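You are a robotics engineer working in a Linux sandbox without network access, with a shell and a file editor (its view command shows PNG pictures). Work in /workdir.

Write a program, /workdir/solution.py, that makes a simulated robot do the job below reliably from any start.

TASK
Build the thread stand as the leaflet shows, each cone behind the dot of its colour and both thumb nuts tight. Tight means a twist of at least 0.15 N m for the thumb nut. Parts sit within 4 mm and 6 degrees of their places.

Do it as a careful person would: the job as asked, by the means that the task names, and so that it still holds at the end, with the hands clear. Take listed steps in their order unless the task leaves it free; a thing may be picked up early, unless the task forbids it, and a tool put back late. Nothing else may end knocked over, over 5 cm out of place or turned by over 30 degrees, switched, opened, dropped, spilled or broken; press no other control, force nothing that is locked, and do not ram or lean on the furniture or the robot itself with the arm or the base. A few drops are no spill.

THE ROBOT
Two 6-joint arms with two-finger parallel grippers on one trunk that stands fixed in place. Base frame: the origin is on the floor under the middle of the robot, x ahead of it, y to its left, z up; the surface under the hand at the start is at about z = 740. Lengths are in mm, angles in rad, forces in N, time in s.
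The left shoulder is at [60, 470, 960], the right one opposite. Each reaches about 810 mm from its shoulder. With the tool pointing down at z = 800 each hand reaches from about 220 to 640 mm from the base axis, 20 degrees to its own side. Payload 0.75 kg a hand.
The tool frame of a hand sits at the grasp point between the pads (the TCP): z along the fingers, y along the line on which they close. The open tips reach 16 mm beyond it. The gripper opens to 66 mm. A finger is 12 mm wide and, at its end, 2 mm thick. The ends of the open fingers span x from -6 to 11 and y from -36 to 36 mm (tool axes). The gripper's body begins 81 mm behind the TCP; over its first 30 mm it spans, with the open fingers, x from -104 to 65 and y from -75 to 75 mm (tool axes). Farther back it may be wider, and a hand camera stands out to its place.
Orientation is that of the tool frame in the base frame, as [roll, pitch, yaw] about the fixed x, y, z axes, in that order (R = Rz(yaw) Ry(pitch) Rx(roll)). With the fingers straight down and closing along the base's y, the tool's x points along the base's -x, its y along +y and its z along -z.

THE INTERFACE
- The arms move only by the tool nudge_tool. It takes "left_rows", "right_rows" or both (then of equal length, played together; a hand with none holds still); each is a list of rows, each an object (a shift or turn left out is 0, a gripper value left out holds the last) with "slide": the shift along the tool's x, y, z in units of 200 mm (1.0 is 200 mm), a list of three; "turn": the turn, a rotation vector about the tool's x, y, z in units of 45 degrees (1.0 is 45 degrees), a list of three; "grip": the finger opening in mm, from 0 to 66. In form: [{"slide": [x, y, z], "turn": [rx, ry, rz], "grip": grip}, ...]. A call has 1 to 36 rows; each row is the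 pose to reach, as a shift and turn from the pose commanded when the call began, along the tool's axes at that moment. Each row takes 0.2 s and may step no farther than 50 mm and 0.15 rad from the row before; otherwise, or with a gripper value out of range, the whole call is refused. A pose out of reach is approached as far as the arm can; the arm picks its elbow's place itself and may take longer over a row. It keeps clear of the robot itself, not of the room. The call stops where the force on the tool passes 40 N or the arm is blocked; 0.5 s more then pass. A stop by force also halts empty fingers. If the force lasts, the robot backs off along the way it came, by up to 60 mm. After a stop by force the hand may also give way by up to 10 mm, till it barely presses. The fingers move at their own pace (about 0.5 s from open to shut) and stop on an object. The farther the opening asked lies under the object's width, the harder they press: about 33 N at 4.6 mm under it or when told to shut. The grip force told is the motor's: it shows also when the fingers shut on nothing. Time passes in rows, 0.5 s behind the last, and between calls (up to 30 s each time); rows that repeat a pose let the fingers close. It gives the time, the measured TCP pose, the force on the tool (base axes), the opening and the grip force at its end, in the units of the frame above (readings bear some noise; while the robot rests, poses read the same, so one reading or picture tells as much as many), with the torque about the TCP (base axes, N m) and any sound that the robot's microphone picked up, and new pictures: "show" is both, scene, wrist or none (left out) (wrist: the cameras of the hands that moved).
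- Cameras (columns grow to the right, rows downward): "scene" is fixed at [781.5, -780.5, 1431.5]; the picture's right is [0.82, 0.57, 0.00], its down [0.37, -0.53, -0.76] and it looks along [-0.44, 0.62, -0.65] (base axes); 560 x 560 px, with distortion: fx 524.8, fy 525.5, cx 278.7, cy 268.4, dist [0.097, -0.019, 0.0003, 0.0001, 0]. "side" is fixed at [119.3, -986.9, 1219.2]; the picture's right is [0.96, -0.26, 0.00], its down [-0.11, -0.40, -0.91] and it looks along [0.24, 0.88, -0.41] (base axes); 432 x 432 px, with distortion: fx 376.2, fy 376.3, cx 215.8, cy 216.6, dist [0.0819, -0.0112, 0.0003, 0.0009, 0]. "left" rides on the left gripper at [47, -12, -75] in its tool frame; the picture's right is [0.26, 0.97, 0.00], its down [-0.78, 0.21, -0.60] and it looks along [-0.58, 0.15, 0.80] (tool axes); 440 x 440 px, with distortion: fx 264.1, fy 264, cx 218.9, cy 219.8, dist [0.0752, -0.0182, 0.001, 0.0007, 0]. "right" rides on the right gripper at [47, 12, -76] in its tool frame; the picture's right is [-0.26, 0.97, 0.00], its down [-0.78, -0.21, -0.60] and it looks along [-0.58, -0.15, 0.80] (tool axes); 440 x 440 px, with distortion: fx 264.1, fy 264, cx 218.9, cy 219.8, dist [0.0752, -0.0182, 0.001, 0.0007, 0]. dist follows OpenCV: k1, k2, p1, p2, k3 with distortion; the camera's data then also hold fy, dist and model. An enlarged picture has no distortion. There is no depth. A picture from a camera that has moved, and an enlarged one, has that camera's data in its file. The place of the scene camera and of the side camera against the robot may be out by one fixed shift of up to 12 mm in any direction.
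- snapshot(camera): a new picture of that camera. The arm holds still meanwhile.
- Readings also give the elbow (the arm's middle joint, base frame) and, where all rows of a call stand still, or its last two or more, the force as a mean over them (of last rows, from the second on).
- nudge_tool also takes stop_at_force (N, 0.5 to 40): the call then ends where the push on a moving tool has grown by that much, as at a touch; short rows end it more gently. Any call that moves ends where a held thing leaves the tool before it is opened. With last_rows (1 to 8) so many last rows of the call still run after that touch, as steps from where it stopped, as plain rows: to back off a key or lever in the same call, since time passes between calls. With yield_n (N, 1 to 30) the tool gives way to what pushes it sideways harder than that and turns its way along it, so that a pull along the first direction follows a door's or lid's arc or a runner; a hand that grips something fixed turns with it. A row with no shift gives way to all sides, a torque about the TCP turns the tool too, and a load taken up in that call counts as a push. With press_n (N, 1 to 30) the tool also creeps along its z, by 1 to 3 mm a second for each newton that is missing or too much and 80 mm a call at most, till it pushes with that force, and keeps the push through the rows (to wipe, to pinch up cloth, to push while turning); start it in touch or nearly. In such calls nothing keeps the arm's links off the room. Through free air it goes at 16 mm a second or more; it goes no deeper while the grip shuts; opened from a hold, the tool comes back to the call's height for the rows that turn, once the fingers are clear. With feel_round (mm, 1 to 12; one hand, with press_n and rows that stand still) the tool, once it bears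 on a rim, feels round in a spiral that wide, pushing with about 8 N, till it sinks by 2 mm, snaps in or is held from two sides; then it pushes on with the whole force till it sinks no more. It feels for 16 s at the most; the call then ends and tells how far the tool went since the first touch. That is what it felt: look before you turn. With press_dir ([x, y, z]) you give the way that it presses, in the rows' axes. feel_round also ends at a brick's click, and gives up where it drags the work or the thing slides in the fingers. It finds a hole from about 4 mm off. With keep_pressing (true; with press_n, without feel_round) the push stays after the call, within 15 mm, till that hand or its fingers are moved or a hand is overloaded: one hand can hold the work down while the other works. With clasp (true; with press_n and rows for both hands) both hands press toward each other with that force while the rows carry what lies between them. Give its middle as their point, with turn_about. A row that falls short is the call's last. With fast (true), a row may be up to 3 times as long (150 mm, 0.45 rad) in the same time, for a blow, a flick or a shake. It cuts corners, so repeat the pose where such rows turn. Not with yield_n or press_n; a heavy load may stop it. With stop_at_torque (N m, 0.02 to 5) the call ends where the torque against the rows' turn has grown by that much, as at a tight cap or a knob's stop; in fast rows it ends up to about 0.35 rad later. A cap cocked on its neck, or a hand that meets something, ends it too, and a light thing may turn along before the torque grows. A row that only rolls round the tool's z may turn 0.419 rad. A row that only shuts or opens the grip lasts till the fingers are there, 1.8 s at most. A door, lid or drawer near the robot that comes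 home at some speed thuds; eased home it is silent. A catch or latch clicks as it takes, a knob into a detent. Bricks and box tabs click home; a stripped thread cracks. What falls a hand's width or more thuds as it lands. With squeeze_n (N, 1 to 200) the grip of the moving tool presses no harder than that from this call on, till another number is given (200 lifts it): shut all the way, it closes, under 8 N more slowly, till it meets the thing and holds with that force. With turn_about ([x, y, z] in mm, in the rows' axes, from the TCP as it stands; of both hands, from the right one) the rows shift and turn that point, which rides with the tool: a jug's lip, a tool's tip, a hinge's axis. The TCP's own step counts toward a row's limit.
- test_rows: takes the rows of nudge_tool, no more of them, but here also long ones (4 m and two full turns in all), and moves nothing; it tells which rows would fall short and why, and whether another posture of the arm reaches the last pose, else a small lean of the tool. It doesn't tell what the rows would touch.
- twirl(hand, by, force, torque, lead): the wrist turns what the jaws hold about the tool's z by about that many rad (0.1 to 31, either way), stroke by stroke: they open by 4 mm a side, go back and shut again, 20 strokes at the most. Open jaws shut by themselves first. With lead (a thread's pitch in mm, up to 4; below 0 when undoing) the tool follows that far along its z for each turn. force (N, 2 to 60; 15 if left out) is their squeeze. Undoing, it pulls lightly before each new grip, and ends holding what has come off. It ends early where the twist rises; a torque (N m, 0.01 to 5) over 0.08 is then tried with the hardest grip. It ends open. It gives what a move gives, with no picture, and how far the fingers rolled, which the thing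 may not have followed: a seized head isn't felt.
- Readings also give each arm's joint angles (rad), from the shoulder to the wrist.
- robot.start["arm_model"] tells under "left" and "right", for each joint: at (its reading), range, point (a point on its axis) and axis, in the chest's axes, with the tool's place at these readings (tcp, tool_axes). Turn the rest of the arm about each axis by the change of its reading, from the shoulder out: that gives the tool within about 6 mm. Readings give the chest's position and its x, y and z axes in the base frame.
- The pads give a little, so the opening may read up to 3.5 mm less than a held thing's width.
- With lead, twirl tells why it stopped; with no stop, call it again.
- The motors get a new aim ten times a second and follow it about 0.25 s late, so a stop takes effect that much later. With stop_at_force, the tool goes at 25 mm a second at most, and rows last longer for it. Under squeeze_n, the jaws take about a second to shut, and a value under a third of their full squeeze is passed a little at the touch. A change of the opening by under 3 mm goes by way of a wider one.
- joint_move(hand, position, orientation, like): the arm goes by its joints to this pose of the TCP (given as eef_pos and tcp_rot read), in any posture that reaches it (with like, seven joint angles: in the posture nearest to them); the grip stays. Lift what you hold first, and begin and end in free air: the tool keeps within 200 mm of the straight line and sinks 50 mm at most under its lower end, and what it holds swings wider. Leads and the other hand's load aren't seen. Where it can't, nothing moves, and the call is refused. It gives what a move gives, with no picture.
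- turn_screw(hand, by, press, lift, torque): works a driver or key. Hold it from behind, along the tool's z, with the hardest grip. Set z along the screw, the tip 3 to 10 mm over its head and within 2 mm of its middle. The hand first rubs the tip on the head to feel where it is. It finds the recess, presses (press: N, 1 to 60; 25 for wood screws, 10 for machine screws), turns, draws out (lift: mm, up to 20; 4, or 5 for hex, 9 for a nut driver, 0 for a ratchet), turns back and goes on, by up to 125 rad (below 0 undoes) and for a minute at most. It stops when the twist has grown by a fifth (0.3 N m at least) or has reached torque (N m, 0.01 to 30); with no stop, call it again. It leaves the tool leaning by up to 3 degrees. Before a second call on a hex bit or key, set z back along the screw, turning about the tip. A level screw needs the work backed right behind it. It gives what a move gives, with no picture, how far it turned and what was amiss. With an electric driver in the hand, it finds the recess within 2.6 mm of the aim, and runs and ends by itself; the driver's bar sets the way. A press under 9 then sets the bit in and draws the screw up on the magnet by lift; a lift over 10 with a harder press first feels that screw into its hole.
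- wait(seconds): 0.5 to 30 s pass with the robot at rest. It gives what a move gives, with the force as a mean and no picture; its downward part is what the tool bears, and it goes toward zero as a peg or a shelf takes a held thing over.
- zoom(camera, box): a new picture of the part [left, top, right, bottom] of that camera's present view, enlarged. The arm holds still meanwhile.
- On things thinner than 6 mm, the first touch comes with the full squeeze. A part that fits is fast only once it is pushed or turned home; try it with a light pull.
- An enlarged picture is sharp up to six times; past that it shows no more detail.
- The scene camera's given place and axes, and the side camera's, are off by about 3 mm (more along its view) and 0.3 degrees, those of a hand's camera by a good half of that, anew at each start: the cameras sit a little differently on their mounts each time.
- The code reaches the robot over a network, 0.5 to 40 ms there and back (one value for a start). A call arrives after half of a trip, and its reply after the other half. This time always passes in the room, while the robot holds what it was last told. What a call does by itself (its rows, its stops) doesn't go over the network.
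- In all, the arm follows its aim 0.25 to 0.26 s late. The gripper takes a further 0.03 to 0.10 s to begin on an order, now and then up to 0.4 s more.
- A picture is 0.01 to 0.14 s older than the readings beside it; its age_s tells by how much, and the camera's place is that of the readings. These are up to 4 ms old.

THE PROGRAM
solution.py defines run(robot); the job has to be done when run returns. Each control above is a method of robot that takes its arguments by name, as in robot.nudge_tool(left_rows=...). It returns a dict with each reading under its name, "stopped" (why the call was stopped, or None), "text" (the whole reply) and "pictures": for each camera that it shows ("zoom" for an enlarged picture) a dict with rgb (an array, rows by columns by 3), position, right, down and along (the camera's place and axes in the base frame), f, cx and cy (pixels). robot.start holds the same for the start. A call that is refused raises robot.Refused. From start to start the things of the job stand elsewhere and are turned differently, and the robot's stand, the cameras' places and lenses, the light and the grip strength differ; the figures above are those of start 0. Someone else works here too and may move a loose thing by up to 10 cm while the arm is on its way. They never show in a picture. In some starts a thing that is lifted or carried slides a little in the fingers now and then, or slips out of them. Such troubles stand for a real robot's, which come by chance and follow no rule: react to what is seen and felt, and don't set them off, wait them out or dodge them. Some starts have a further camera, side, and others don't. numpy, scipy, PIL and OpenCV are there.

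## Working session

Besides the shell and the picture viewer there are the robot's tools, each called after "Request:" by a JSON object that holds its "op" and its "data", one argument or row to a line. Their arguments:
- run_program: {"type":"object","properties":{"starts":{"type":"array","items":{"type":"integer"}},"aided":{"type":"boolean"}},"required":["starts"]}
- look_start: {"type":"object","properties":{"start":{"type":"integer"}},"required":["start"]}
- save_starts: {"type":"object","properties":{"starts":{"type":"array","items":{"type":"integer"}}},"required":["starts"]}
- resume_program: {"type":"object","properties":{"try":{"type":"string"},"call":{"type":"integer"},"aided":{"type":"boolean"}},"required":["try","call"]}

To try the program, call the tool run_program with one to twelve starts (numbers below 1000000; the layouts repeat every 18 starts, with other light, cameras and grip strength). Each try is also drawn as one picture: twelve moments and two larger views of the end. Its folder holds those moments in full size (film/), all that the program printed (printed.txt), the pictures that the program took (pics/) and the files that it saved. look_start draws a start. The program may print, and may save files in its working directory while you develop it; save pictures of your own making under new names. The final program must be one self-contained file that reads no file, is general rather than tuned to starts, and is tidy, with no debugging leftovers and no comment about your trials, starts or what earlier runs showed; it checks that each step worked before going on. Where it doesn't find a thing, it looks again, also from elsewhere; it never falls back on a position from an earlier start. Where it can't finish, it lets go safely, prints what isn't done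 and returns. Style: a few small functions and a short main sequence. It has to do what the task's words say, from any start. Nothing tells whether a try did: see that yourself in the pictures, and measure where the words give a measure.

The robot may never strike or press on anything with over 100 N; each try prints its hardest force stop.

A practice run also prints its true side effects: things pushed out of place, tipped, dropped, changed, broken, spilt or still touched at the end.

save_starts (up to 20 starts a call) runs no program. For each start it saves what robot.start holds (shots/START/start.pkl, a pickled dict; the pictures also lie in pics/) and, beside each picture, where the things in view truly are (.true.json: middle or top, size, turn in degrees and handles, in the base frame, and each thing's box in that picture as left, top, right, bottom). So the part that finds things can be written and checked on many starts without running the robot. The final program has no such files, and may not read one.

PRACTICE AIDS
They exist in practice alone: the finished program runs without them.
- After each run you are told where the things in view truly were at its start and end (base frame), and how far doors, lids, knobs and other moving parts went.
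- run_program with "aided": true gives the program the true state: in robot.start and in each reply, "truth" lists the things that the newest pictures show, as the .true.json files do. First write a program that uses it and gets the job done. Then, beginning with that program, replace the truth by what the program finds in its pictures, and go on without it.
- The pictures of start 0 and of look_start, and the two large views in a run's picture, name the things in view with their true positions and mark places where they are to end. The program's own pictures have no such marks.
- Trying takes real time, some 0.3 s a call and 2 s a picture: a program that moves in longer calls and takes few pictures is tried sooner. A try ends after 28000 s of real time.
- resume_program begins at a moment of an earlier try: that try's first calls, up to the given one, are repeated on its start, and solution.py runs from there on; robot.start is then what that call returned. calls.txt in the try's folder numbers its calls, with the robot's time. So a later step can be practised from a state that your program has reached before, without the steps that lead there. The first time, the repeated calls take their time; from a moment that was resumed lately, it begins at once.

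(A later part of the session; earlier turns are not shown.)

```bash
cd /workdir && wc -l src/* && cat src/10_geom.py src/40_arm.py
```

```text
  131 src/10_geom.py
  226 src/20_vision.py
  368 src/30_models.py
  204 src/40_arm.py
  185 src/50_world.py
  195 src/60_plan.py
  516 src/70_skills.py
  126 src/80_main.py
 1951 total
"""Builds the thread stand in the leaflet's order.

Bobbin, dishes, holders, cones, posts, guide bar, thumb nuts. The hand cameras
find every part by fitting its outline, and the stand's base doubles as the
target on which both arms are calibrated. Lengths are in mm and angles in rad;
a pose is a 4 x 4 matrix, and a part's frame sits in the middle of its foot.
"""
import itertools
from dataclasses import dataclass
from functools import partial

import cv2
import numpy as np
from numpy import pi, radians
from numpy.linalg import inv, norm
from scipy.ndimage import gaussian_filter1d
from scipy.spatial.transform import Rotation


class Trouble(Exception):
    """A step did not work."""


# ---------------------------------------------------------------- geometry

def shift(point):
    pose = np.tile(np.eye(4), np.shape(point)[:-1] + (1, 1))
    pose[..., :3, 3] = point
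    return pose


def up(height):
    return shift(np.multiply.outer(height, [0, 0, 1]))


def spin(axis, angle):
    """Turn about the x, y or z axis (0, 1, 2)."""
    pose = np.tile(np.eye(4), np.shape(angle) + (1, 1))
    i, j = (axis + 1) % 3, (axis + 2) % 3
    pose[..., i, i] = pose[..., j, j] = np.cos(angle)
    pose[..., j, i] = np.sin(angle)
    pose[..., i, j] = -pose[..., j, i]
    return pose


def twist(step):
    """Pose from a shift and a rotation vector."""
    pose = shift(step[..., :3])
    pose[..., :3, :3] = Rotation.from_rotvec(step[..., 3:]).as_matrix()
    return pose


def untwist(pose):
    return np.concatenate([pose[..., :3, 3], Rotation.from_matrix(pose[..., :3, :3]).as_rotvec()], -1)


def put(pose, points):
    """Points of a frame in its parent's frame."""
    points = np.asarray(points, float)
    if points.ndim == 1:
        return pose[..., :3, :3] @ points + pose[..., :3, 3]
    return points @ np.swapaxes(pose[..., :3, :3], -1, -2) + pose[..., None, :3, 3]


def between(start, end, spacing=15.0):
    """Poses on the straight way from one pose to another, without the first."""
    step = untwist(inv(start) @ end)
    count = int(max(norm(step[:3]), 150 * norm(step[3:])) / spacing) + 1
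    return start @ twist(np.outer(np.arange(1, count + 1) / count, step))


def heading(pose):
    return np.arctan2(-pose[0, 1], pose[1, 1])


def slant(pose):
    return np.arccos(np.clip(pose[2, 2], -1, 1))


def apart(a, b):
    """Level distance between two poses."""
    return norm(a[..., :2, 3] - b[..., :2, 3], axis=-1)


def pointing(yaw, lean):
    """Fingers down; a negative lean swings the hand's camera over the fingertips."""
    return spin(2, yaw) @ spin(1, pi - np.asarray(lean))


# -------------------------------------------------------------- kinematics

SIDES = {'right': -1, 'left': 1}
UPPER_ARM, FOREARM, HAND, ELBOW_BEND = 305.87, 300.0, 199.72, 0.196
JOINT_LIMITS = np.array([[-2.0, -1.5, 0.5, -2.6, 0.1, -2.97], [2.0, 1.205, 2.75, 2.6, 2.14, 2.97]])


def shoulder(side):
    return np.array([60.0, 470.0 * SIDES[side], 960.0])


def links(side, q):
    """Poses of elbow, wrist and tool."""
    elbow = shift(shoulder(side)) @ spin(2, q[..., 0]) @ spin(1, q[..., 1] + ELBOW_BEND) @ up(UPPER_ARM)
    wrist = elbow @ spin(1, q[..., 2] - ELBOW_BEND) @ up(FOREARM)
    return elbow, wrist, wrist @ spin(2, q[..., 3]) @ spin(1, q[..., 4]) @ spin(2, q[..., 5]) @ up(HAND)


def forward(side, q):
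    return links(side, np.asarray(q))[2]


def inverse(side, tool):
    """Joint angles for tool poses; for one that is too far away, the elbow is stretched past its limit."""
    wrist = put(tool, [0, 0, -HAND]) - shoulder(side)
    span = norm(wrist, axis=-1)
    bend = np.arccos(np.clip((span ** 2 - UPPER_ARM ** 2 - FOREARM ** 2) / (2 * UPPER_ARM * FOREARM), -1, 0.965))
    waist = np.arctan2(wrist[..., 1], wrist[..., 0])
    lift = np.arccos(wrist[..., 2] / span) - np.arctan2(FOREARM * np.sin(bend), UPPER_ARM + FOREARM * np.cos(bend))
    rest = spin(1, -lift - bend) @ spin(2, -waist) @ tool
    return np.stack([waist, lift - ELBOW_BEND, bend + ELBOW_BEND, np.arctan2(rest[..., 1, 2], rest[..., 0, 2]),
                     np.arccos(np.clip(rest[..., 2, 2], -1, 1)), np.arctan2(rest[..., 2, 1], -rest[..., 2, 0])], -1)


def weight_torque(q):
    """Torque of the arm's own weight on each joint, in N m."""
    nudged = np.asarray(q)[..., None, :] + np.vstack([np.zeros(6), 1e-4 * np.eye(6)])
    elbow, wrist, tool = links('right', nudged)
    energy = 9.81e-3 * (0.96 * elbow[..., 2, 3] + 0.43 * wrist[..., 2, 3] + 0.9 * put(tool, [-12, 0, -105])[..., 2])
    return (energy[..., :1] - energy[..., 1:]) / 1e-4


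# --------------------------------------------------------------------- arm

SAG = radians([0, 0.135, 0.11, 0.5, 0.4, 0])                # per N m of weight
FRICTION = radians([0.14, 0.1, 0.12, 0.24, 0.3, 0.25])      # how far a joint trails its aim
LOAD_FRICTION = radians([0, 0.09, 0.1, 0.1, 0.1, 0])        # more of that per N m
BACKLASH = radians([0.02, 0.01, 0.04, 0.05, 0.05, 0.07])
OPEN = 66.0
FINGER_SPHERES = [(4.5, 1, 15, 1.2), (6.5, 3, 6, 2.3), (9, 5.7, -5, 3.3), (11, 9, -16, 5), (13, 12, -28, 7),
                  (17, 17, -43, 10), (12, 17, -60, 11)]
HAND_SPHERES = [(0, y, -90, 21) for y in range(-57, 58, 19)] + [
    (15, 0, -94, 22), (-15, 0, -94, 22), (54, 14, -86, 15), (54, -14, -86, 15), (40, 0, -108, 20), (-80, 0, -120, 36),
    (-50, 0, -128, 28), (-15, 26, -116, 24), (-15, -26, -116, 24), (0, 0, -135, 38), (0, 0, -168, 38)]


def hand_spheres(gap):
    return HAND_SPHERES + [(x * across, (gap / 2 + y) * side, z, radius) for x, y, z, radius in FINGER_SPHERES
                           for across in (-1, 0, 1) for side in (1, -1)]


class Arm:
    """One arm. Its joint angles are the readings plus the calibrated offsets."""

    def __init__(self, robot, side):
        self.robot, self.side = robot, side
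        self.errors = np.zeros(14)      # joint offsets, camera mount, flex of shoulder and elbow
        self.reading, self.play, self.way = None, np.zeros(6), np.zeros(6)
        self.trim = np.zeros((2, 6))    # learnt additions to sag and friction
        self.load = self.hold = None    # the part in the fingers and its pose in the tool's frame
        self.note(robot.start)
        self.aim = self.read_pose
        self.start_view = View(robot.start['pictures'][side])
        self.mount = inv(self.read_pose) @ self.start_view.pose

    def note(self, reply):
        self.reply = reply
        self.gap = reply[self.side + '_finger_gap']
        self.read_pose = shift(reply[self.side + '_eef_pos'])
        self.read_pose[:3, :3] = Rotation.from_euler('xyz', reply[self.side + '_tcp_rot']).as_matrix()
        before, self.reading = self.reading, inverse(self.side, self.read_pose)
        if before is not None:
            self.play = np.clip(self.play + before - self.reading, -BACKLASH, BACKLASH)
        if self.load:
            self.load.pose = self.tool @ self.hold

    def settle(self, aim=None):
        """Commands a pose outright; without one, that in which the arm now rests."""
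        if aim is None:
            aim, self.trim[0] = forward(self.side, self.reading - SAG * weight_torque(self.reading)), 0
        self.aim, angles = aim, Rotation.from_matrix(aim[:3, :3]).as_euler('xyz')
        self.note(self.robot.joint_move(hand=self.side, position=aim[:3, 3].tolist(), orientation=angles.tolist(),
                                        like=list(self.reply[self.side + '_joint angles'])))

    def has_lost_load(self):
        return self.load and self.gap < self.load.kind.width - 6

    def leeway(self, q):
        """How far each joint is from its nearer limit."""
        low, high = JOINT_LIMITS + self.errors[:6]
        return np.minimum(q - low, high - q)

    def nearest(self, tools):
        """Joint angles for tool poses, cut to the joints' limits."""
        return inverse(self.side, tools).clip(*(JOINT_LIMITS + self.errors[:6]))

    def offsets(self, q, errors=None):
        errors = self.errors if errors is None else errors
        return errors[:6] + weight_torque(q) * np.r_[0, errors[12:], 0, 0, 0]

    @property
    def q(self):
        return self.reading + self.play + self.offsets(self.reading)

    @property
    def tool(self):
        return forward(self.side, self.q)

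    def camera(self, joints, errors):
        return forward(self.side, joints + self.offsets(joints, errors)) @ self.mount @ twist(errors[6:12])

    def look(self, part, margin):
        """A picture enlarged to a part and so many mm around it."""
        whole = self.start_view
        whole.pose = self.camera(self.reading + self.play, self.errors)
        edges, pixels, _ = projected(whole, part.kind.outline, part.pose)
        if len(edges) < 8:
            return self.picture()
        margin *= whole.scale(put(part.pose, edges[:, :3].mean(0)))
        half = np.clip((np.ptp(pixels, axis=0).max() / 2 + margin) / whole.size, 1 / 12, 1 / 2)
        middle = np.clip((pixels.min(0) + pixels.max(0)) / 2 / whole.size, half, 1 - half)
        return self.picture(np.r_[middle - half, middle + half])

    def picture(self, box=(0, 0, 1, 1)):
        """A picture from this hand, with the fingers masked out."""
        box = np.multiply(box, self.start_view.size).round().tolist()
        view = View(self.robot.zoom(camera=self.side, box=box)['pictures']['zoom'])
        view.joints = self.reading + self.play
        view.pose = self.camera(view.joints, self.errors)
        pad = self.gap / 2 + (1.2 if self.load else 0)
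        finger = np.array([(side * x, pad + y, z) for side in (1, -1) for x, y, z in
                           [(8, -1.5, 18.5), (8, 4, 18.5), (28, 5, -42), (28, 29, -42), (20, 7, -70), (20, 29, -70)]])
        return view.without([put(self.tool, finger * [1, side, 1]) for side in (1, -1)])

    def spheres(self, q, gap, loaded):
        """Centres and radii of spheres that fill the hand, its load and the forearm."""
        hand = hand_spheres(gap)
        if self.load and loaded:
            hand += [(*put(self.hold, sphere[:3]), sphere[3]) for sphere in self.load.kind.spheres]
        hand = np.array(hand)
        _, wrist, tool = links(self.side, q)
        forearm = put(wrist, [(0, 0, -z) for z in range(0, 250, 50)])
        return np.concatenate([put(tool, hand[:, :3]), forearm], -2), np.r_[hand[:, 3], [38] * 5]

    @property
    def bodies(self):
        return [box(shift(centre), r, r, -r, r, r) for centre, r in zip(*self.spheres(self.q, self.gap, False))]

    def lengths(self, path):
        """How many plain rows each stretch of a joint path takes."""
        steps = np.linspace([self.q, *path[:-1]], path, 9)
        poses = forward(self.side, steps)
        moves = untwist((inv(poses[:-1]) @ poses[1:]).reshape(-1, 4, 4)).reshape(8, -1, 2, 3)
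        return np.maximum(8 * (norm(moves, axis=-1) / [45, 0.14]).max((0, 2)), abs(steps[-1] - steps[0]).max(1) / 0.2)

    def aims(self, path, counts):
        """Poses to command so that the soft joints follow a path; the last comes twice."""
        steps = np.vstack([np.linspace(a, b, count + 1)[1:] for a, b, count in zip([self.q, *path], path, counts)])
        steps, ways = np.vstack([steps, steps[-1]]), [np.zeros(6)]
        for change in np.diff([self.q, *steps], axis=0):
            ways.append(np.clip(ways[-1] + change / radians(0.08), -1, 1))
        ways, self.way, torque = np.array(ways[1:]), ways[-1], weight_torque(steps)
        lead = ways * (FRICTION + LOAD_FRICTION * abs(torque) + self.trim[1]) - SAG * torque + self.trim[0]
        return forward(self.side, steps - self.offsets(steps) + ways * BACKLASH + lead)

    def learn(self, goal):
        """Trims the allowance for sag and friction by where the joints came to rest."""
        miss = np.clip(goal - self.q, -0.015, 0.015) * (abs(self.way) > 0.9)
        self.trim = np.clip(self.trim + [0.4 * miss, 0.2 * miss * self.way], -0.03, 0.03)

    def rows(self, aims, grip=None):
        """Rows for nudge_tool that lead through these poses."""
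        steps = untwist(inv(self.aim) @ aims)
        self.aim = aims[-1]
        return [{'slide': (step[:3] / 200).tolist(), 'turn': (step[3:] / (pi / 4)).tolist(),
                 **({} if grip is None else {'grip': float(grip)})} for step in steps]


def send(aims, grip=None, **options):
    """Commands one or both arms through poses."""
    arm, poses = next(iter(aims.items()))
    for first in range(0, len(poses), 36):
        rows = {arm.side + '_rows': arm.rows(aims[arm][first:first + 36], grip) for arm in aims}
        reply = arm.robot.nudge_tool(**rows, **options)
        for arm in aims:
            arm.note(reply)
        if reply['stopped'] and 'stop_at_torque' not in options:
            raise Trouble(reply['stopped'])


def set_fingers(arms, grip):
    send({arm: arm.aim[None] for arm in arms}, grip)


def roll(arm, angle, **options):
    """Screws the tool about its own axis, and gives the twist against it at the end in N m; infinite after a stop."""
    start, before = arm.aim, arm.reading[5]
    angles = np.r_[np.linspace(0, angle, 2 + int(abs(angle) / 0.4))[1:], angle, angle]
    send({arm: start @ spin(2, angles) @ up(PITCH * angles / 2 / pi)}, **options)
    if arm.reply['stopped']:
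        arm.settle(start @ spin(2, arm.reading[5] - before))
        return np.inf
    return -arm.read_pose[:3, 2] @ arm.reply[arm.side + '_torque']


def follow(paths, grip=None, pace=2.0, free=True):
    """Leads one or both arms along joint paths, in step."""
    counts = (np.max([arm.lengths(path) for arm, path in paths.items()], 0) / pace).astype(int) + 1
    send({arm: arm.aims(path, counts) for arm, path in paths.items()}, grip, fast=True)
    if free:
        for arm, path in paths.items():
            arm.learn(path[-1])


def glide(tools, grip=None, pace=0.5, free=True):
    """Takes one or both tools straight to poses."""
    paths = {arm: np.unwrap([arm.q, *inverse(arm.side, between(arm.tool, tool))], axis=0) for arm, tool in tools.items()}
    count = min(len(path) for path in paths.values()) - 1
    follow({arm: path[-count:] for arm, path in paths.items()}, grip, pace, free)


def steer(tools, tolerance, grip=None, point=(0, 0, 10)):
    """Glides and corrects until a point of the first tool is within a tolerance or the tool rests on something."""
    arm, tool = next(iter(tools.items()))
    tool, trim = forward(arm.side, inverse(arm.side, tool)), arm.trim
    for _ in range(6):
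        glide(tools, grip)
        miss = put(tool, point) - put(arm.tool, point)
        log('steer', miss)
        if norm(miss / tolerance) < 1:
            return
        if miss[2] < -5 and arm.reply[arm.side + '_wrist_force'][2] > 13:
            break
    arm.trim = trim
```

```bash
cd /workdir && cat src/70_skills.py
```

```text
# ----------------------------------------------------------------- looking

FIRST_LOOKS = [(350, 130, 1050, 70, -5), (380, 160, 1050, 35, 0), (300, 120, 1060, 45, 0), (420, 200, 1050, 90, 5)]
SURVEY = [(300, 120, 1060, 20, -10), (340, 110, 1060, 0, -20), (290, 320, 1070, 10, -10), (290, 510, 1070, 10, -10),
          (440, 410, 1060, 0, -20), (490, 480, 1040, 5, -3), (480, 260, 1040, 10, -3), (490, 260, 1060, 90, -20),
          (350, 130, 1050, 70, -5)]
TILES = [(0, 0, 0.56, 0.56), (0.44, 0, 1, 0.56), (0.22, 0.3, 0.78, 0.86)]
CALIBRATION = [(60, 260, -100, 0), (0, 260, -40, 5), (60, 260, 30, 0), (40, 260, 100, 0), (0, 190, 150, -20),
               (70, 180, 80, -5), (0, 180, 0, 10), (70, 180, -70, -10), (20, 190, -150, -20)]


def locate_base(bench, arm, moved=0):
    """Finds the base anew and reads the colours of its dots."""
    call_up(bench, arm)
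    cargo = [put(inv(bench.base), corners(body, 2)) for part in bench.parts if part.seated for body in part.bodies]
    for place in FIRST_LOOKS:
        travel(bench, arm, posture(arm, *place), OPEN)
        view = arm.picture()
        match = find_base(view, cargo, bench.base)
        log('locate', arm.side, match.share, match.count, view=view, shape=base_outline, pose=match.pose)
        colours = dot_colours(view, match.pose)
        if match.share > 0.6 and match.count > 90 and (bench.colours or set(colours) == set(HUES)):
            if not bench.colours:
                bench.place, bench.colours = np.r_[match.pose[:2, 3], heading(match.pose)], colours
            return bench.calibrate(arm, view, match, moved)
    raise Trouble('the base was not found')


def calibrate(bench, arm):
    """Looks at the base from all round."""
    locate_base(bench, arm)
    side = SIDES[arm.side]
    for along, height, yaw, lean in CALIBRATION:
        point = bench.base[:3, 3] + [0, side * along, PLATE]
        bearing = np.arctan2(*(point - shoulder(arm.side))[1::-1])
        tool = shift(point) @ pointing(bearing - side * radians(yaw), radians(lean)) @ shift([20, 0, -height])
        travel(bench, arm, arm.nearest(tool))
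        if not bench.sight_base(arm, moved=0):
            locate_base(bench, arm, 100)


def survey(bench, arm):
    """Wide and enlarged views of this arm's half of the table, from other places each time."""
    call_up(bench, arm)
    wide, close = [], []
    for place in SURVEY:
        aside = bench.random.uniform([-30, -50, 0, -25, -5], [20, 0, 0, 25, 5]) * bool(bench.parts)
        travel(bench, arm, posture(arm, *(place + aside)), OPEN)
        wide.append(arm.picture())
        close += [arm.picture(tile) for tile in TILES]
    return wide, close


def sideways(kind, grip):
    """Whether a post is gripped across, so that the hand's camera sees neither of its ends well."""
    return kind is POST and grip[2, 2] > -0.6


def measure(bench, arm, part, spread, rise=4.0, askew=0.3):
    """Fits a part in a close picture. It may lie so many mm aside and higher, and a held one may have swivelled."""
    kind, size, other = part.kind, part.kind.height + part.kind.radius, bench.other(arm)
    tilt, swivel = askew + size / 130, 200 / (size + 30) * (arm.load is part)
    hidden = arm.load.bodies if arm.load not in (None, part) and kind is not FOOT else []
    if kind is POST and other.load is part:
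        tilt, hidden = 2.5 * tilt, other.bodies
    if kind is POST and part.pose[2, 3] < TABLE + SOCKET_TOP - 10:
        hidden.append(box(part.pose, 6, 6, 0, 30))
    view = bench.masked(arm.look(part, spread + 8), part).without([corners(body, 2) for body in hidden])
    slack = [spread, spread, rise, tilt, tilt + swivel, 5]
    if not arm.load and sideways(kind, inv(part.pose) @ arm.tool):
        slack = [0.1, spread, 0.1, tilt, 0.1, 1]
    match = seek_part(view, kind, part.pose, slack, heading(inv(part.pose) @ arm.tool))
    log('measure', kind.name.replace('post foot', 'foot'), arm.side, match.share, match.count, match.pose[:3, 3] - part.pose[:3, 3], np.degrees(slant(match.pose)), view=view, shape=kind.outline, pose=match.pose, extra=(part.pose, arm.tool, bench.base, arm.load is part, spread, rise))
    return match


# ---------------------------------------------------------------- handling

def sight_grip(bench, arm, part, grip, spread):
    """Measures a part that is to be taken, and gives how far the grip is from where it was expected."""
    by_rack = sideways(part.kind, grip) and bench.in_rack(part)
    match = measure(bench, arm, Part(RACK, part.pose) if by_rack else part, spread)
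    if match.share < 0.62 and not by_rack:
        wider = measure(bench, arm, part, spread, **({'rise': 15} if part.kind is POST else {'askew': 6}))
        match = wider if wider.share > 0.62 else match
    if match.share < 0.45:
        raise Trouble('the %s is not where it was' % part.kind.name)
    moved, part.pose = apart(*[match.pose, part.pose] @ grip @ up(-25)), match.pose
    return moved


def reach_for(bench, arm, part, grip):
    """Brings the open fingers around a part from over it, looking on the way, and gives its pose."""
    gap, moved = opening(part.kind), sight_grip(bench, arm, part, grip, 12)
    for _ in range(3):
        if moved > 14 and np.isinf(cost_of(arm, part.pose @ grip @ up([0, -30]), gap, bench.bodies(part))).any():
            raise Trouble('the %s has been moved' % part.kind.name)
        steer({arm: part.pose @ grip @ up(-30)}, (2.5, 2.5, 5), max(gap, 50))
        moved = sight_grip(bench, arm, part, grip, 5)
        if moved < 8:
            break
    else:
        raise Trouble('the %s does not keep still' % part.kind.name)
    if gap < 50:
        set_fingers([arm], gap)
    steer({arm: part.pose @ grip}, 1.5)
    return part.pose


def hover(bench, arm, part, grip):
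    travel(bench, arm, inverse(arm.side, part.pose @ grip @ up(-STANDOFF)), OPEN)


def grasp(bench, part, grips):
    for arm, grip in grips.items():
        hover(bench, arm, part, grip)
    seen = {arm: reach_for(bench, arm, part, grip) for arm, grip in grips.items()}
    set_fingers(grips, 0)
    log('gap', [arm.gap for arm in grips])
    if any(abs(arm.gap - part.kind.width + 1) > 5 for arm in grips):
        raise Trouble('the fingers missed the %s' % part.kind.name)
    for arm in grips:
        arm.load, arm.hold = part, inv(arm.tool) @ seen[arm]
    check_hold(bench, grips)


def pick(bench, part, grips):
    """Grasps and lifts a part; one that lies goes higher, as it may swing down."""
    arm = next(iter(grips))
    if len(grips) == 1:
        call_up(bench, arm)
    part.home, racked = part.pose, bench.in_rack(part)
    grasp(bench, part, grips)
    part.home = part.pose
    glide({arm: up(45 + 40 * slant(part.home)) @ arm.tool for arm in grips})
    if racked:
        stayed, rose = (measure(bench, arm, Part(RACK, pose), 4, askew=3) for pose in (part.home, part.pose))
        if rose.share > max(stayed.share, 0.7) and rose.pose[2, 3] > part.home[2, 3] + 22:
            lower([arm], part.home)
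            raise Trouble('the post sticks in its rack')
    check_hold(bench, grips)


def find_swung(arm):
    """The best match for a held part that has swung far round between the fingertips."""
    view, kind, pivot = arm.picture(), arm.load.kind, arm.tool @ up(10)
    poses = pivot @ spin(1, radians(np.arange(-90, 91, 5))) @ inv(pivot) @ arm.load.pose
    matches = (fit(view, kind.outline, pose, [3, 1, 3, 2, 5, 2], [14, 9, 5, 3], inv(pose) @ pivot) for pose in poses)
    return max(matches, key=lambda match: match.share * min(match.count, 80))


def check_hold(bench, arms):
    """Measures how the part lies in the fingers."""
    if any(arm.has_lost_load() for arm in arms):
        raise Trouble('a part has slipped out of the fingers')
    for arm in arms:
        part, kind = arm.load, arm.load.kind
        part.pose = arm.tool @ arm.hold
        match = measure(bench, arm, part, 3, 3)
        if match.share < 0.6 and len(arms) == 1 and kind is not POST:
            swung = find_swung(arm)
            log('swung', swung.share, swung.count, np.degrees(slant(swung.pose)))
            match = swung if swung.share > max(0.6, match.share + 0.2) else match
        if match.share < 0.4:
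            raise Trouble('the %s is not in the fingers as it should be' % kind.name)
        if not sideways(kind, arm.hold):
            part.pose, arm.hold = match.pose, inv(arm.tool) @ match.pose
        log('hold', arm.hold[:3, 3], np.degrees(arm.hold[:2, 2]), arm.gap)


def holding(arms, pose):
    """The tool poses that bring the held part to a pose."""
    return {arm: pose @ inv(arm.hold) for arm in arms}


def carry(bench, arm, pose, depth):
    """Takes the held part over a pose, and gives that pose turned as it suits the arm."""
    cost, turn = best_turn(bench, arm, pose, depth)
    if np.isinf(cost):
        raise Trouble('the %s cannot be put there as it is held' % arm.load.kind.name)
    travel(bench, arm, inverse(arm.side, up(depth + 30) @ pose @ turn @ inv(arm.hold)))
    check_hold(bench, [arm])
    return pose @ turn


def let_go(arms):
    """Opens the fingers, draws back and gives the part."""
    part = arms[0].load
    set_fingers(arms, opening(part.kind))
    for arm in arms:
        arm.load = None
    glide({arm: arm.tool @ up(-STANDOFF) for arm in arms})
    return part


def lower(arms, pose):
    """Stands the held part down at a pose from over it."""
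    steer(holding(arms, up(36) @ pose), (2, 2, 5), point=arms[0].hold[:3, 3])
    glide(holding(arms, up(-4) @ pose), pace=0.3, free=False)
    glide({arm: arm.tool for arm in arms}, free=False)
    let_go(arms).pose = pose


def set_down(bench, arm, seat=None):
    """Stands the held part on a free spot, if possible on one from where it can go on to a seat."""
    spots = free_spots(bench, arm.load) + [arm.load.home]
    costs = [best_turn(bench, arm, spot, 10)[0] + min(onward_cost(bench, arm.load, spot, seat), 500) for spot in spots]
    costs[-1] += 1000
    log('relay', spots[np.argmin(costs)][:3, 3], min(costs))
    lower([arm], carry(bench, arm, spots[np.argmin(costs)], 10))


def hand_over(bench, part, seat):
    """Passes a part from one hand to the other, which it gives."""
    giver, give, take, meeting = best_handover(bench, part, seat)
    log('plan', giver.side, give[2, 3], np.degrees(np.arcsin(-give[2, 0])), take[2, 3], np.degrees(np.arcsin(-take[2, 0])), meeting[:3, 3])
    if not giver.load:
        pick(bench, part, {giver: give})
    travel(bench, giver, inverse(giver.side, meeting @ inv(giver.hold)))
    check_hold(bench, [giver])
    grasp(bench, part, {bench.other(giver): take})
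    let_go([giver])
    park(bench, giver)
    return bench.other(giver)


def move_aside(bench, parts, room):
    """Moves the first of these parts that a hand can take out of a room."""
    bench.reserved = [room]
    for part in parts:
        cost, arm, grip = best_relay(bench, part, None)
        if cost < np.inf:
            log('plan', 'room', part.kind.name, part.pose[:3, 3])
            pick(bench, part, {arm: grip})
            set_down(bench, arm)
            break
    bench.reserved = []


def make_room(bench, part):
    """Moves the loose part that is most in the way to another one."""
    near = min(map(shoulder, SIDES), key=lambda point: norm(point - part.top))
    front = part.top + 90 * (near - part.top) / norm(near - part.top)
    others = [other for other in bench.loose if other is not part and apart(other.pose, shift(front)) < 120]
    others.sort(key=lambda other: distances(front[None], other.bodies).min())
    move_aside(bench, others, box(shift(front), 120, 120, 0, 1, 120))


def choose(bench, seat):
    """The nearest part that suits a seat."""
    suited = [part for part in alike(bench.parts, seat) if not part.seated]
    if not suited:
        raise Trouble('no %s was found' % seat.kind.name)
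    return min(suited, key=lambda part: apart(part.pose, bench.base @ seat.place))


def fetch(bench, seat):
    """Gets a part for a seat into a hand that can fit it, and gives that arm."""
    goal = bench.base @ seat.place
    for arm in bench.arms:
        if arm.load:
            fits = best_turn(bench, arm, goal, seat.depth)[0] < np.inf and not sideways(seat.kind, arm.hold)
            return arm if fits or seat.kind is not POST else hand_over(bench, arm.load, seat)
    part = choose(bench, seat)
    for detour in (4, 12, 24, 48):
        cost, arm, grip = best_carry(bench, part, part.pose, goal, seat.depth, seat.grips)
        relay = best_relay(bench, part, seat) if cost > detour and part.kind is not POST else (np.inf,)
        if cost < relay[0] / 3 + detour:
            log('direct', cost, arm.side, np.degrees(np.arcsin(-grip[2, 0])))
            pick(bench, part, {arm: grip})
            return arm
        if part.kind is POST:
            return hand_over(bench, part, seat)
        if np.isinf(relay[0]):
            make_room(bench, part)
        else:
            pick(bench, part, {relay[1]: relay[2]})
            set_down(bench, relay[1], seat)
    raise Trouble('the %s is out of reach' % part.kind.name)


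# -------------------------------------------------------------- assembling

STROKE, TIGHT = 5.6, 0.15
TRIES = shift([(0, 0, 0)] * 3 + [*arc((0, 0, 0), 1, 0, 4)[:, :3], *arc((0, 0, 0), 2, 0, 5)[:, :3]])


def draw_base_closer(bench):
    """Slides the base by its far socket if an upright hand could not reach a nut."""
    slide = shift(best_slide(bench))
    if not slide[:3, 3].any():
        return
    lane = box(shift(slide[:3, 3] / 2) @ bench.base, *(abs(slide[:3, 3] @ bench.base[:3, :2]) / 2 + [187, 65]), 0, 50)
    for part in bench.loose:
        if distances(part.pose[None, :3, 3], [lane]).min() < part.kind.radius:
            move_aside(bench, [part], lane)
    sockets = sorted(bench.base @ shift([(*at, 0) for at in SOCKETS]), key=lambda socket: socket[1, 3])
    arm, socket = max(zip(bench.arms, sockets), key=lambda pair: apart(shift(shoulder(pair[0].side)), pair[1]))
    tools = (socket @ SOCKET.turns[:, None] @ SOCKET.grips).reshape(-1, 4, 4)
    cost = visit_cost(arm, tools, SOCKET, 30, bench.bodies())
    if np.isinf(cost.min()):
        raise Trouble('the base is out of reach')
    tool = tools[cost.argmin()]
    call_up(bench, arm)
    travel(bench, arm, inverse(arm.side, tool @ up(-STANDOFF)), opening(SOCKET))
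    steer({arm: tool @ up(-25)}, 3)
    steer({arm: tool}, 2)
    set_fingers([arm], 0)
    glide({arm: slide @ tool}, pace=0.1, free=False)
    log('drawn', slide[:3, 3], arm.tool[:3, 3] - (slide @ tool)[:3, 3], arm.reply[arm.side + '_wrist_force'])
    glide({arm: arm.tool}, free=False)
    set_fingers([arm], opening(SOCKET))
    glide({arm: arm.tool @ up(-STANDOFF)})
    locate_base(bench, arm, 50)


def engage(arms, mouth, point=(0, 0, 0), sink=4.0):
    """Lowers a point of the held part onto its pin or into its socket; false if it rests on the edge."""
    arm, foot = arms[0], put(arms[0].hold, point)
    steer(holding(arms, up(10) @ mouth), (2, 2, 4), point=foot)
    steer(holding(arms, up(4) @ mouth), (0.8, 0.8, 4), point=foot)
    glide(holding(arms, up(-10) @ mouth), pace=0.1, free=False)
    log('engage', put(arm.tool, foot) - put(mouth, point), arm.reply[arm.side + '_wrist_force'])
    return put(arm.tool, foot)[2] < put(mouth, point)[2] - sink


def push_home(bench, arms, pose, depth):
    """Lowers the engaged part to a pose in stages, and tells whether it is seen to be there."""
    def short(height):
        return max(arm.tool[2, 3] - tool[2, 3] for arm, tool in holding(arms, up(height) @ pose).items())

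    for height in [*np.arange(depth - 22, 10, -30), -6]:
        glide(holding(arms, up(height) @ pose), pace=0.3, free=False)
        log('down', short(height), arms[0].reply[arms[0].side + '_wrist_force'])
        if height > 0 and short(height) > 10:
            return False
    check_hold(bench, arms)
    log('home', short(0), apart(arms[0].load.pose, pose))
    return short(0) < 4


def sight_seat(bench, arm, seat):
    """Takes the held part over its seat and gives that pose; a socket or a stud is measured by itself."""
    place = inv(bench.base) @ carry(bench, arm, bench.base @ seat.place, seat.depth)
    if not bench.sight_base(arm):
        raise Trouble('the base is not where it was')
    pose, guide = bench.base @ place, {POST: SOCKET, NUT: STUD}.get(seat.kind)
    if guide:
        x, y = arm.tool[:3, :2].T * [1, 1, 0]
        aside = 25 * y * np.sign(y @ (pose - bench.base)[:3, 3]) if guide is SOCKET else -27 * x / (x @ x)
        glide({arm: shift(aside) @ arm.tool})
        match = measure(bench, arm, Part(guide, up(seat.depth - guide.height) @ pose), 4, 0.1)
        if match.share > 0.5 and apart(match.pose, pose) < 7:
            pose[:2, 3] = match.pose[:2, 3]
    if seat.kind is POST:
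        sight_foot(bench, arm)
    return pose


def sight_foot(bench, arm):
    """Corrects the held post's lean by a close look at its foot."""
    match = measure(bench, arm, Part(FOOT, arm.load.pose), 4, 0.1)
    if match.share > 0.6:
        old, new = arm.hold[:3, 3], (inv(arm.tool) @ match.pose)[:3, 3]
        arm.hold = twist(np.r_[0, 0, 0, np.cross(old, new) / (old @ old)]) @ arm.hold


def fit_on(bench, seat):
    """Fetches a part and puts it onto its seat, trying all around while it rests on an edge."""
    arm = fetch(bench, seat)
    for offset in TRIES:
        pose = sight_seat(bench, arm, seat)
        if engage([arm], offset @ up(seat.depth) @ pose) and push_home(bench, [arm], pose, seat.depth):
            glide(holding([arm], pose), free=False)
            return leave(bench, [arm], seat, pose)
        glide(holding([arm], up(seat.depth + 30) @ pose), pace=0.3, free=False)
        check_hold(bench, [arm])
    raise Trouble('the %s does not go on' % seat.kind.name)


def leave(bench, arms, seat, pose):
    """Lets go of a part on its seat and checks that it stays there."""
    part = let_go(arms)
    part.pose = pose
    for arm in arms:
        for _ in range(2):
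            match = measure(bench, arm, part, 3)
            if match.share > 0.4 and norm(Part(part.kind, match.pose).top - part.top) < 7 + (part.top[2] - TABLE) / 50:
                break
            glide({arm: up(30) @ arm.tool})
        else:
            raise Trouble('the %s does not sit in its place' % part.kind.name)
    part.seated, seat.part = True, part


def spanning(bar, hole, towards):
    """A pose of the bar, the same way round as the given one, with one hole at a point; and that hole."""
    way = np.subtract(towards, hole) / norm(np.subtract(towards, hole))
    end = np.array([-160 * np.sign(way @ bar[:3, 0]), 0, 0])
    x, y, z = way * np.sign(way @ bar[:3, 0])
    return shift(hole) @ spin(2, np.arctan2(y, x)) @ spin(1, -np.arcsin(z)) @ shift(-end), end


def lift_bar(bench, bar, goal, height):
    bodies, grips = bench.bodies(bar), {}
    for arm in bench.arms:
        choices = BAR.turns[int(bar.pose[1, 0] * SIDES[arm.side] > 0)] @ BAR.grips
        cost = (visit_cost(arm, bar.pose @ choices, BAR, 45, bodies) + BAR.demerits
                + visit_cost(arm, goal @ choices, BAR, height, bodies))
        if np.isinf(cost.min()):
            raise Trouble('the guide bar is out of reach')
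        grips[arm] = choices[cost.argmin()]
        log('plan', arm.side, BAR.styles[cost.argmin()], cost.min())
        park(bench, arm)
    pick(bench, bar, grips)
    glide(holding(bench.arms, up(goal[2, 3] + height - bar.pose[2, 3]) @ bar.pose))


def fit_bar(bench, seat):
    """Lifts the bar with both hands and lowers it over one stud, then over the other."""
    arms, bar = bench.arms, choose(bench, seat)
    posts = sorted((part for part in bench.parts if part.kind is POST), key=lambda post: post.top[1])
    goal = up(-seat.depth) @ spanning(bar.pose, posts[0].top, posts[1].top)[0]
    if not arms[0].load:
        lift_bar(bench, bar, goal, seat.depth + 35)
    for offset in TRIES:
        glide(holding(arms, up(seat.depth + 35) @ goal), free=False)
        check_hold(bench, arms)
        for arm, post in zip(arms, posts):
            match = measure(bench, arm, post, 4, 0.1)
            post.pose = match.pose if match.share > 0.5 else post.pose
        right, left = (put(offset, post.top) for post in posts)
        goal = inv(offset) @ up(-seat.depth) @ spanning(goal, right, left)[0]
        if (engage(arms, *spanning(goal, right, left + [0, 0, 20]))
                and engage(arms[::-1], *spanning(goal, left, right - [0, 0, 17])) and push_home(bench, arms, goal, seat.depth)):
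            leave(bench, arms, seat, goal)
            return bench.fixtures.append(box(goal, 172, 17, -200, 0))
    raise Trouble('the guide bar does not go on')


def start_nut(bench, seat):
    """Puts a nut onto its stud. One that has caught draws its post along, so it is never lifted far again."""
    arm = fetch(bench, seat)
    pose = sight_seat(bench, arm, seat)
    for offset in TRIES[[0, 7, 9, 11, 8, 10]]:
        if engage([arm], offset @ up(seat.depth) @ pose, sink=0.4 * seat.depth):
            break
    glide(holding([arm], up(-8) @ pose), pace=0.3, free=False)
    glide(holding([arm], pose), free=False)
    leave(bench, [arm], seat, pose)


def wind_back(bench, arm, nut):
    """Turns the open hand back round a nut and centres it there."""
    set_fingers([arm], opening(NUT))
    steer({arm: up(4) @ nut.pose @ spin(2, heading(arm.tool)) @ NUT.grips[0]}, 3)
    roll(arm, -STROKE / 2 - arm.q[5])
    match = measure(bench, arm, nut, 3, 2)
    if match.share < 0.3:
        raise Trouble('the thumb nut is not on its stud')
    nut.pose = shift(match.pose[:3, 3])
    steer({arm: nut.pose @ spin(2, heading(arm.tool)) @ NUT.grips[0]}, (1.5, 1.5, 2.2))


def twist_borne(arm):
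    """Grips a nut, turns on in small steps and gives the most twist felt beyond the wrist's own friction."""
    idle, most = roll(arm, 0.1), 0.0
    set_fingers([arm], 0)
    for _ in range(14):
        most = max(most, roll(arm, 0.025) - idle)
        log('proof', idle, -arm.read_pose[:3, 2] @ arm.reply[arm.side + '_torque'], arm.reading[5], arm.gap)
        if most > 1.6 * TIGHT:
            break
    return most


def leave_nut(bench, arm, nut):
    """Lets go of a tight nut; if the twisting has drawn its post up, pushes that down again."""
    for _ in range(3):
        set_fingers([arm], opening(NUT))
        rise = measure(bench, arm, nut, 3, 2).pose[2, 3] - (TABLE + POST_FOOT + 200 + BAR.height)
        log('rise', rise)
        if rise < 1.8:
            break
        set_fingers([arm], 0)
        glide({arm: up(-rise - 8) @ arm.tool}, pace=0.1, free=False)
        glide({arm: arm.tool}, free=False)
    set_fingers([arm], opening(NUT))
    glide({arm: arm.tool @ up(-STANDOFF)})
    if not -2.7 < rise < 3.5:
        raise Trouble('the thumb nut does not lie on the bar')


def tighten(bench, seat):
    """Runs a nut down its stud, stroke by stroke, until it lies on the bar and bears the twist."""
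    nut = seat.part
    arm = min(bench.arms, key=lambda arm: norm(shoulder(arm.side) - nut.top))
    choices = NUT.turns @ NUT.grips[0]
    call_up(bench, arm)
    grip = choices[abs(inverse(arm.side, nut.pose @ choices)[:, 5]).argmin()]
    hover(bench, arm, nut, grip)
    nut.pose = shift(reach_for(bench, arm, nut, grip)[:3, 3])
    wind_back(bench, arm, nut)
    for _ in range(12):
        set_fingers([arm], 0)
        felt = roll(arm, STROKE / 2 - arm.q[5], stop_at_torque=TIGHT)
        log('stroke', felt, arm.reading[5], arm.gap, arm.reply[arm.side + '_grip_force'], arm.reply['stopped'])
        wind_back(bench, arm, nut)
        log('nut z', nut.pose[2, 3] - TABLE - POST_FOOT - 208)
        if felt > TIGHT and twist_borne(arm) > 1.15 * TIGHT:
            break
    else:
        raise Trouble('the thumb nut does not get tight')
    leave_nut(bench, arm, nut)
```

```bash
cd /workdir && cat src/80_main.py; cat dev/build.sh; cat tmp/sub.py
```

```text
# -------------------------------------------------------------------- main

ATTEMPTS = 5


def look_around(bench):
    """Finds everything that is not yet on the stand."""
    wide, close = (sum(views, []) for views in zip(*(survey(bench, arm) for arm in bench.arms)))
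    if not bench.trays:
        bench.note_fixtures(wide)
    bench.note_bar(wide)
    bench.note_round_parts(close)
    bench.note_posts(wide + close)
    log([p.kind.name + str(p.colour or '') for p in bench.parts if not p.seated])


def get_ready(bench):
    """Calibrates both arms and finds everything on the table."""
    bench.fixtures = [box(shift([600, side * 500, 0]), 170, 360, 0, 990) for side in (1, -1)]
    for arm in bench.arms:
        arm.settle()
    for arm in bench.arms[::-1]:
        calibrate(bench, arm)
    look_around(bench)


def list_seats(bench):
    seats = [Seat(BOBBIN, shift([*PIN, PLATE]), PIN_TOP - PLATE)]
    spindles = sorted(zip(SPINDLES, bench.colours), key=lambda pair: put(bench.base, [*pair[0], 0])[1])
    seats += [Seat(DISH, shift([*at, PLATE]), SPINDLE_TOP - PLATE) for at, _ in spindles[::-1]]
    seats += [Seat(HOLDER, shift([*at, PLATE + 18]), SPINDLE_TOP - PLATE - 18) for at, _ in spindles]
    seats += [Seat(CONE, shift([*at, PLATE + 3]), SPINDLE_TOP - PLATE - 3, colour) for at, colour in spindles]
    sockets = sorted(SOCKETS, key=lambda at: -put(bench.base, [*at, 0])[1])
    seats += [Seat(POST, shift([*at, POST_FOOT]), SOCKET_TOP - POST_FOOT) for at in sockets]
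    seats += [Seat(BAR, shift([*np.mean(SOCKETS, 0), POST_FOOT + 200]), 20)]
    return seats + [Seat(NUT, shift([*at, POST_FOOT + 214]), 6) for at in sockets]


def free_hands(bench):
    """Opens and draws back each hand that has lost its part or has not taken one over."""
    for arm in bench.arms:
        arm.settle()
        if arm.has_lost_load():
            arm.load = None
    for arm in bench.arms:
        if arm.load and arm.load.kind is POST and bench.other(arm).load and not sideways(POST, arm.hold):
            arm.load = None
        if not arm.load and arm.gap < OPEN - 3:
            set_fingers([arm], min(arm.gap + 11, OPEN))
            send({arm: (arm.aim @ up(-45))[None]})


def lay_back(arms, height):
    """Lays the bar down. If it hangs from one hand, that hand sinks on an arc round the bar's free end."""
    home, end = arms[0].load.home, np.sign(inv(arms[0].hold)[0, 3]) * (len(arms) == 1)
    heights = np.linspace(height, 36, 2 + int(abs(height) / 40))
    spans = np.sqrt((312 ** 2 - (heights + 12) ** 2).clip(0))
    poses = home @ shift(np.outer(spans - spans[0], [end, 0, 0]))
    for pose in up(heights) @ poses:
        glide(holding(arms, pose), free=False)
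    lower(arms, poses[-1])


def put_away(bench):
    """Lays a held bar back, or stands any other held part on a free spot."""
    arms = [arm for arm in bench.arms if arm.load]
    if not arms:
        return
    part, pose = arms[0].load, arms[0].tool @ arms[0].hold
    if bench.floor(pose) == TABLE + PLATE:
        clear = TABLE + (POST_FOOT + 240 if part.kind in (BAR, NUT) else SPINDLE_TOP + 20)
        glide({arm: up(np.clip(clear - pose[2, 3], 0, 110)) @ arm.tool for arm in arms}, free=False)
    if part.kind is BAR:
        lay_back(arms, (arms[0].tool @ arms[0].hold - part.home)[2, 3])
    else:
        set_down(bench, arms[0])


def recover(bench):
    """Puts down a turned part, or the bar if one hand has lost it, and with empty hands looks for everything again."""
    free_hands(bench)
    held = [arm.load.kind for arm in bench.arms if arm.load]
    if held not in ([POST], [BAR, BAR]):
        put_away(bench)
        locate_base(bench, bench.arms[0], 100)
        look_around(bench)


def persist(bench, step, *details):
    """Does a step, and after any trouble takes stock and tries it again."""
    for attempt in range(ATTEMPTS):
        try:
            if attempt:
                recover(bench)
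            return step(bench, *details)
        except (Trouble, bench.robot.Refused) as trouble:
            log('TROUBLE', trouble, snap=1)
            if attempt == ATTEMPTS - 1:
                raise


def finish(bench):
    """Puts down what is still held and takes both hands clear."""
    for step in [free_hands, put_away] * 2 + [partial(park, arm=arm) for arm in bench.arms]:
        try:
            step(bench)
        except (Trouble, bench.robot.Refused) as trouble:
            print('While clearing the hands: %s.' % trouble)


def run(robot):
    bench, todo = Bench(robot), []
    try:
        get_ready(bench)
        todo = list_seats(bench)
        while todo:
            log('=== seat', todo[0].kind.name, todo[0].place[:3, 3])
            for step in {BAR: [fit_bar], NUT: [start_nut, tighten]}.get(todo[0].kind, [fit_on]):
                persist(bench, step, todo[0])
            if todo.pop(0).kind is BOBBIN:
                persist(bench, draw_base_closer)
        print('The thread stand is built.')
    except (Trouble, robot.Refused) as trouble:
        log('FAIL', trouble)
        print('Stopped: %s. Not done: %s.' % (trouble, ', '.join(seat.kind.name for seat in todo) or 'everything'))
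    finish(bench)
#!/bin/bash
cd /workdir; cat src/*.py > solution.py; if [ -n "$1" ]; then cat dev/devhead.py dev/tail_$1.py >> solution.py; fi; python3 -c "import ast;ast.parse(open('solution.py').read())"
def sub(f,a,b):
    f='/workdir/'+f; s=open(f).read(); assert s.count(a)==1,(f,a[:60],s.count(a)); open(f,'w').write(s.replace(a,b))
def cut(f,a,b,new):
    f='/workdir/'+f; s=open(f).read(); i=s.index(a); j=s.index(b,i+1) if b else len(s); open(f,'w').write(s[:i]+new+s[j:])
G,M,A,W,P,S,N=['src/%s.py'%n for n in('10_geom','30_models','40_arm','50_world','60_plan','70_skills','80_main')]; V='src/20_vision.py'
```

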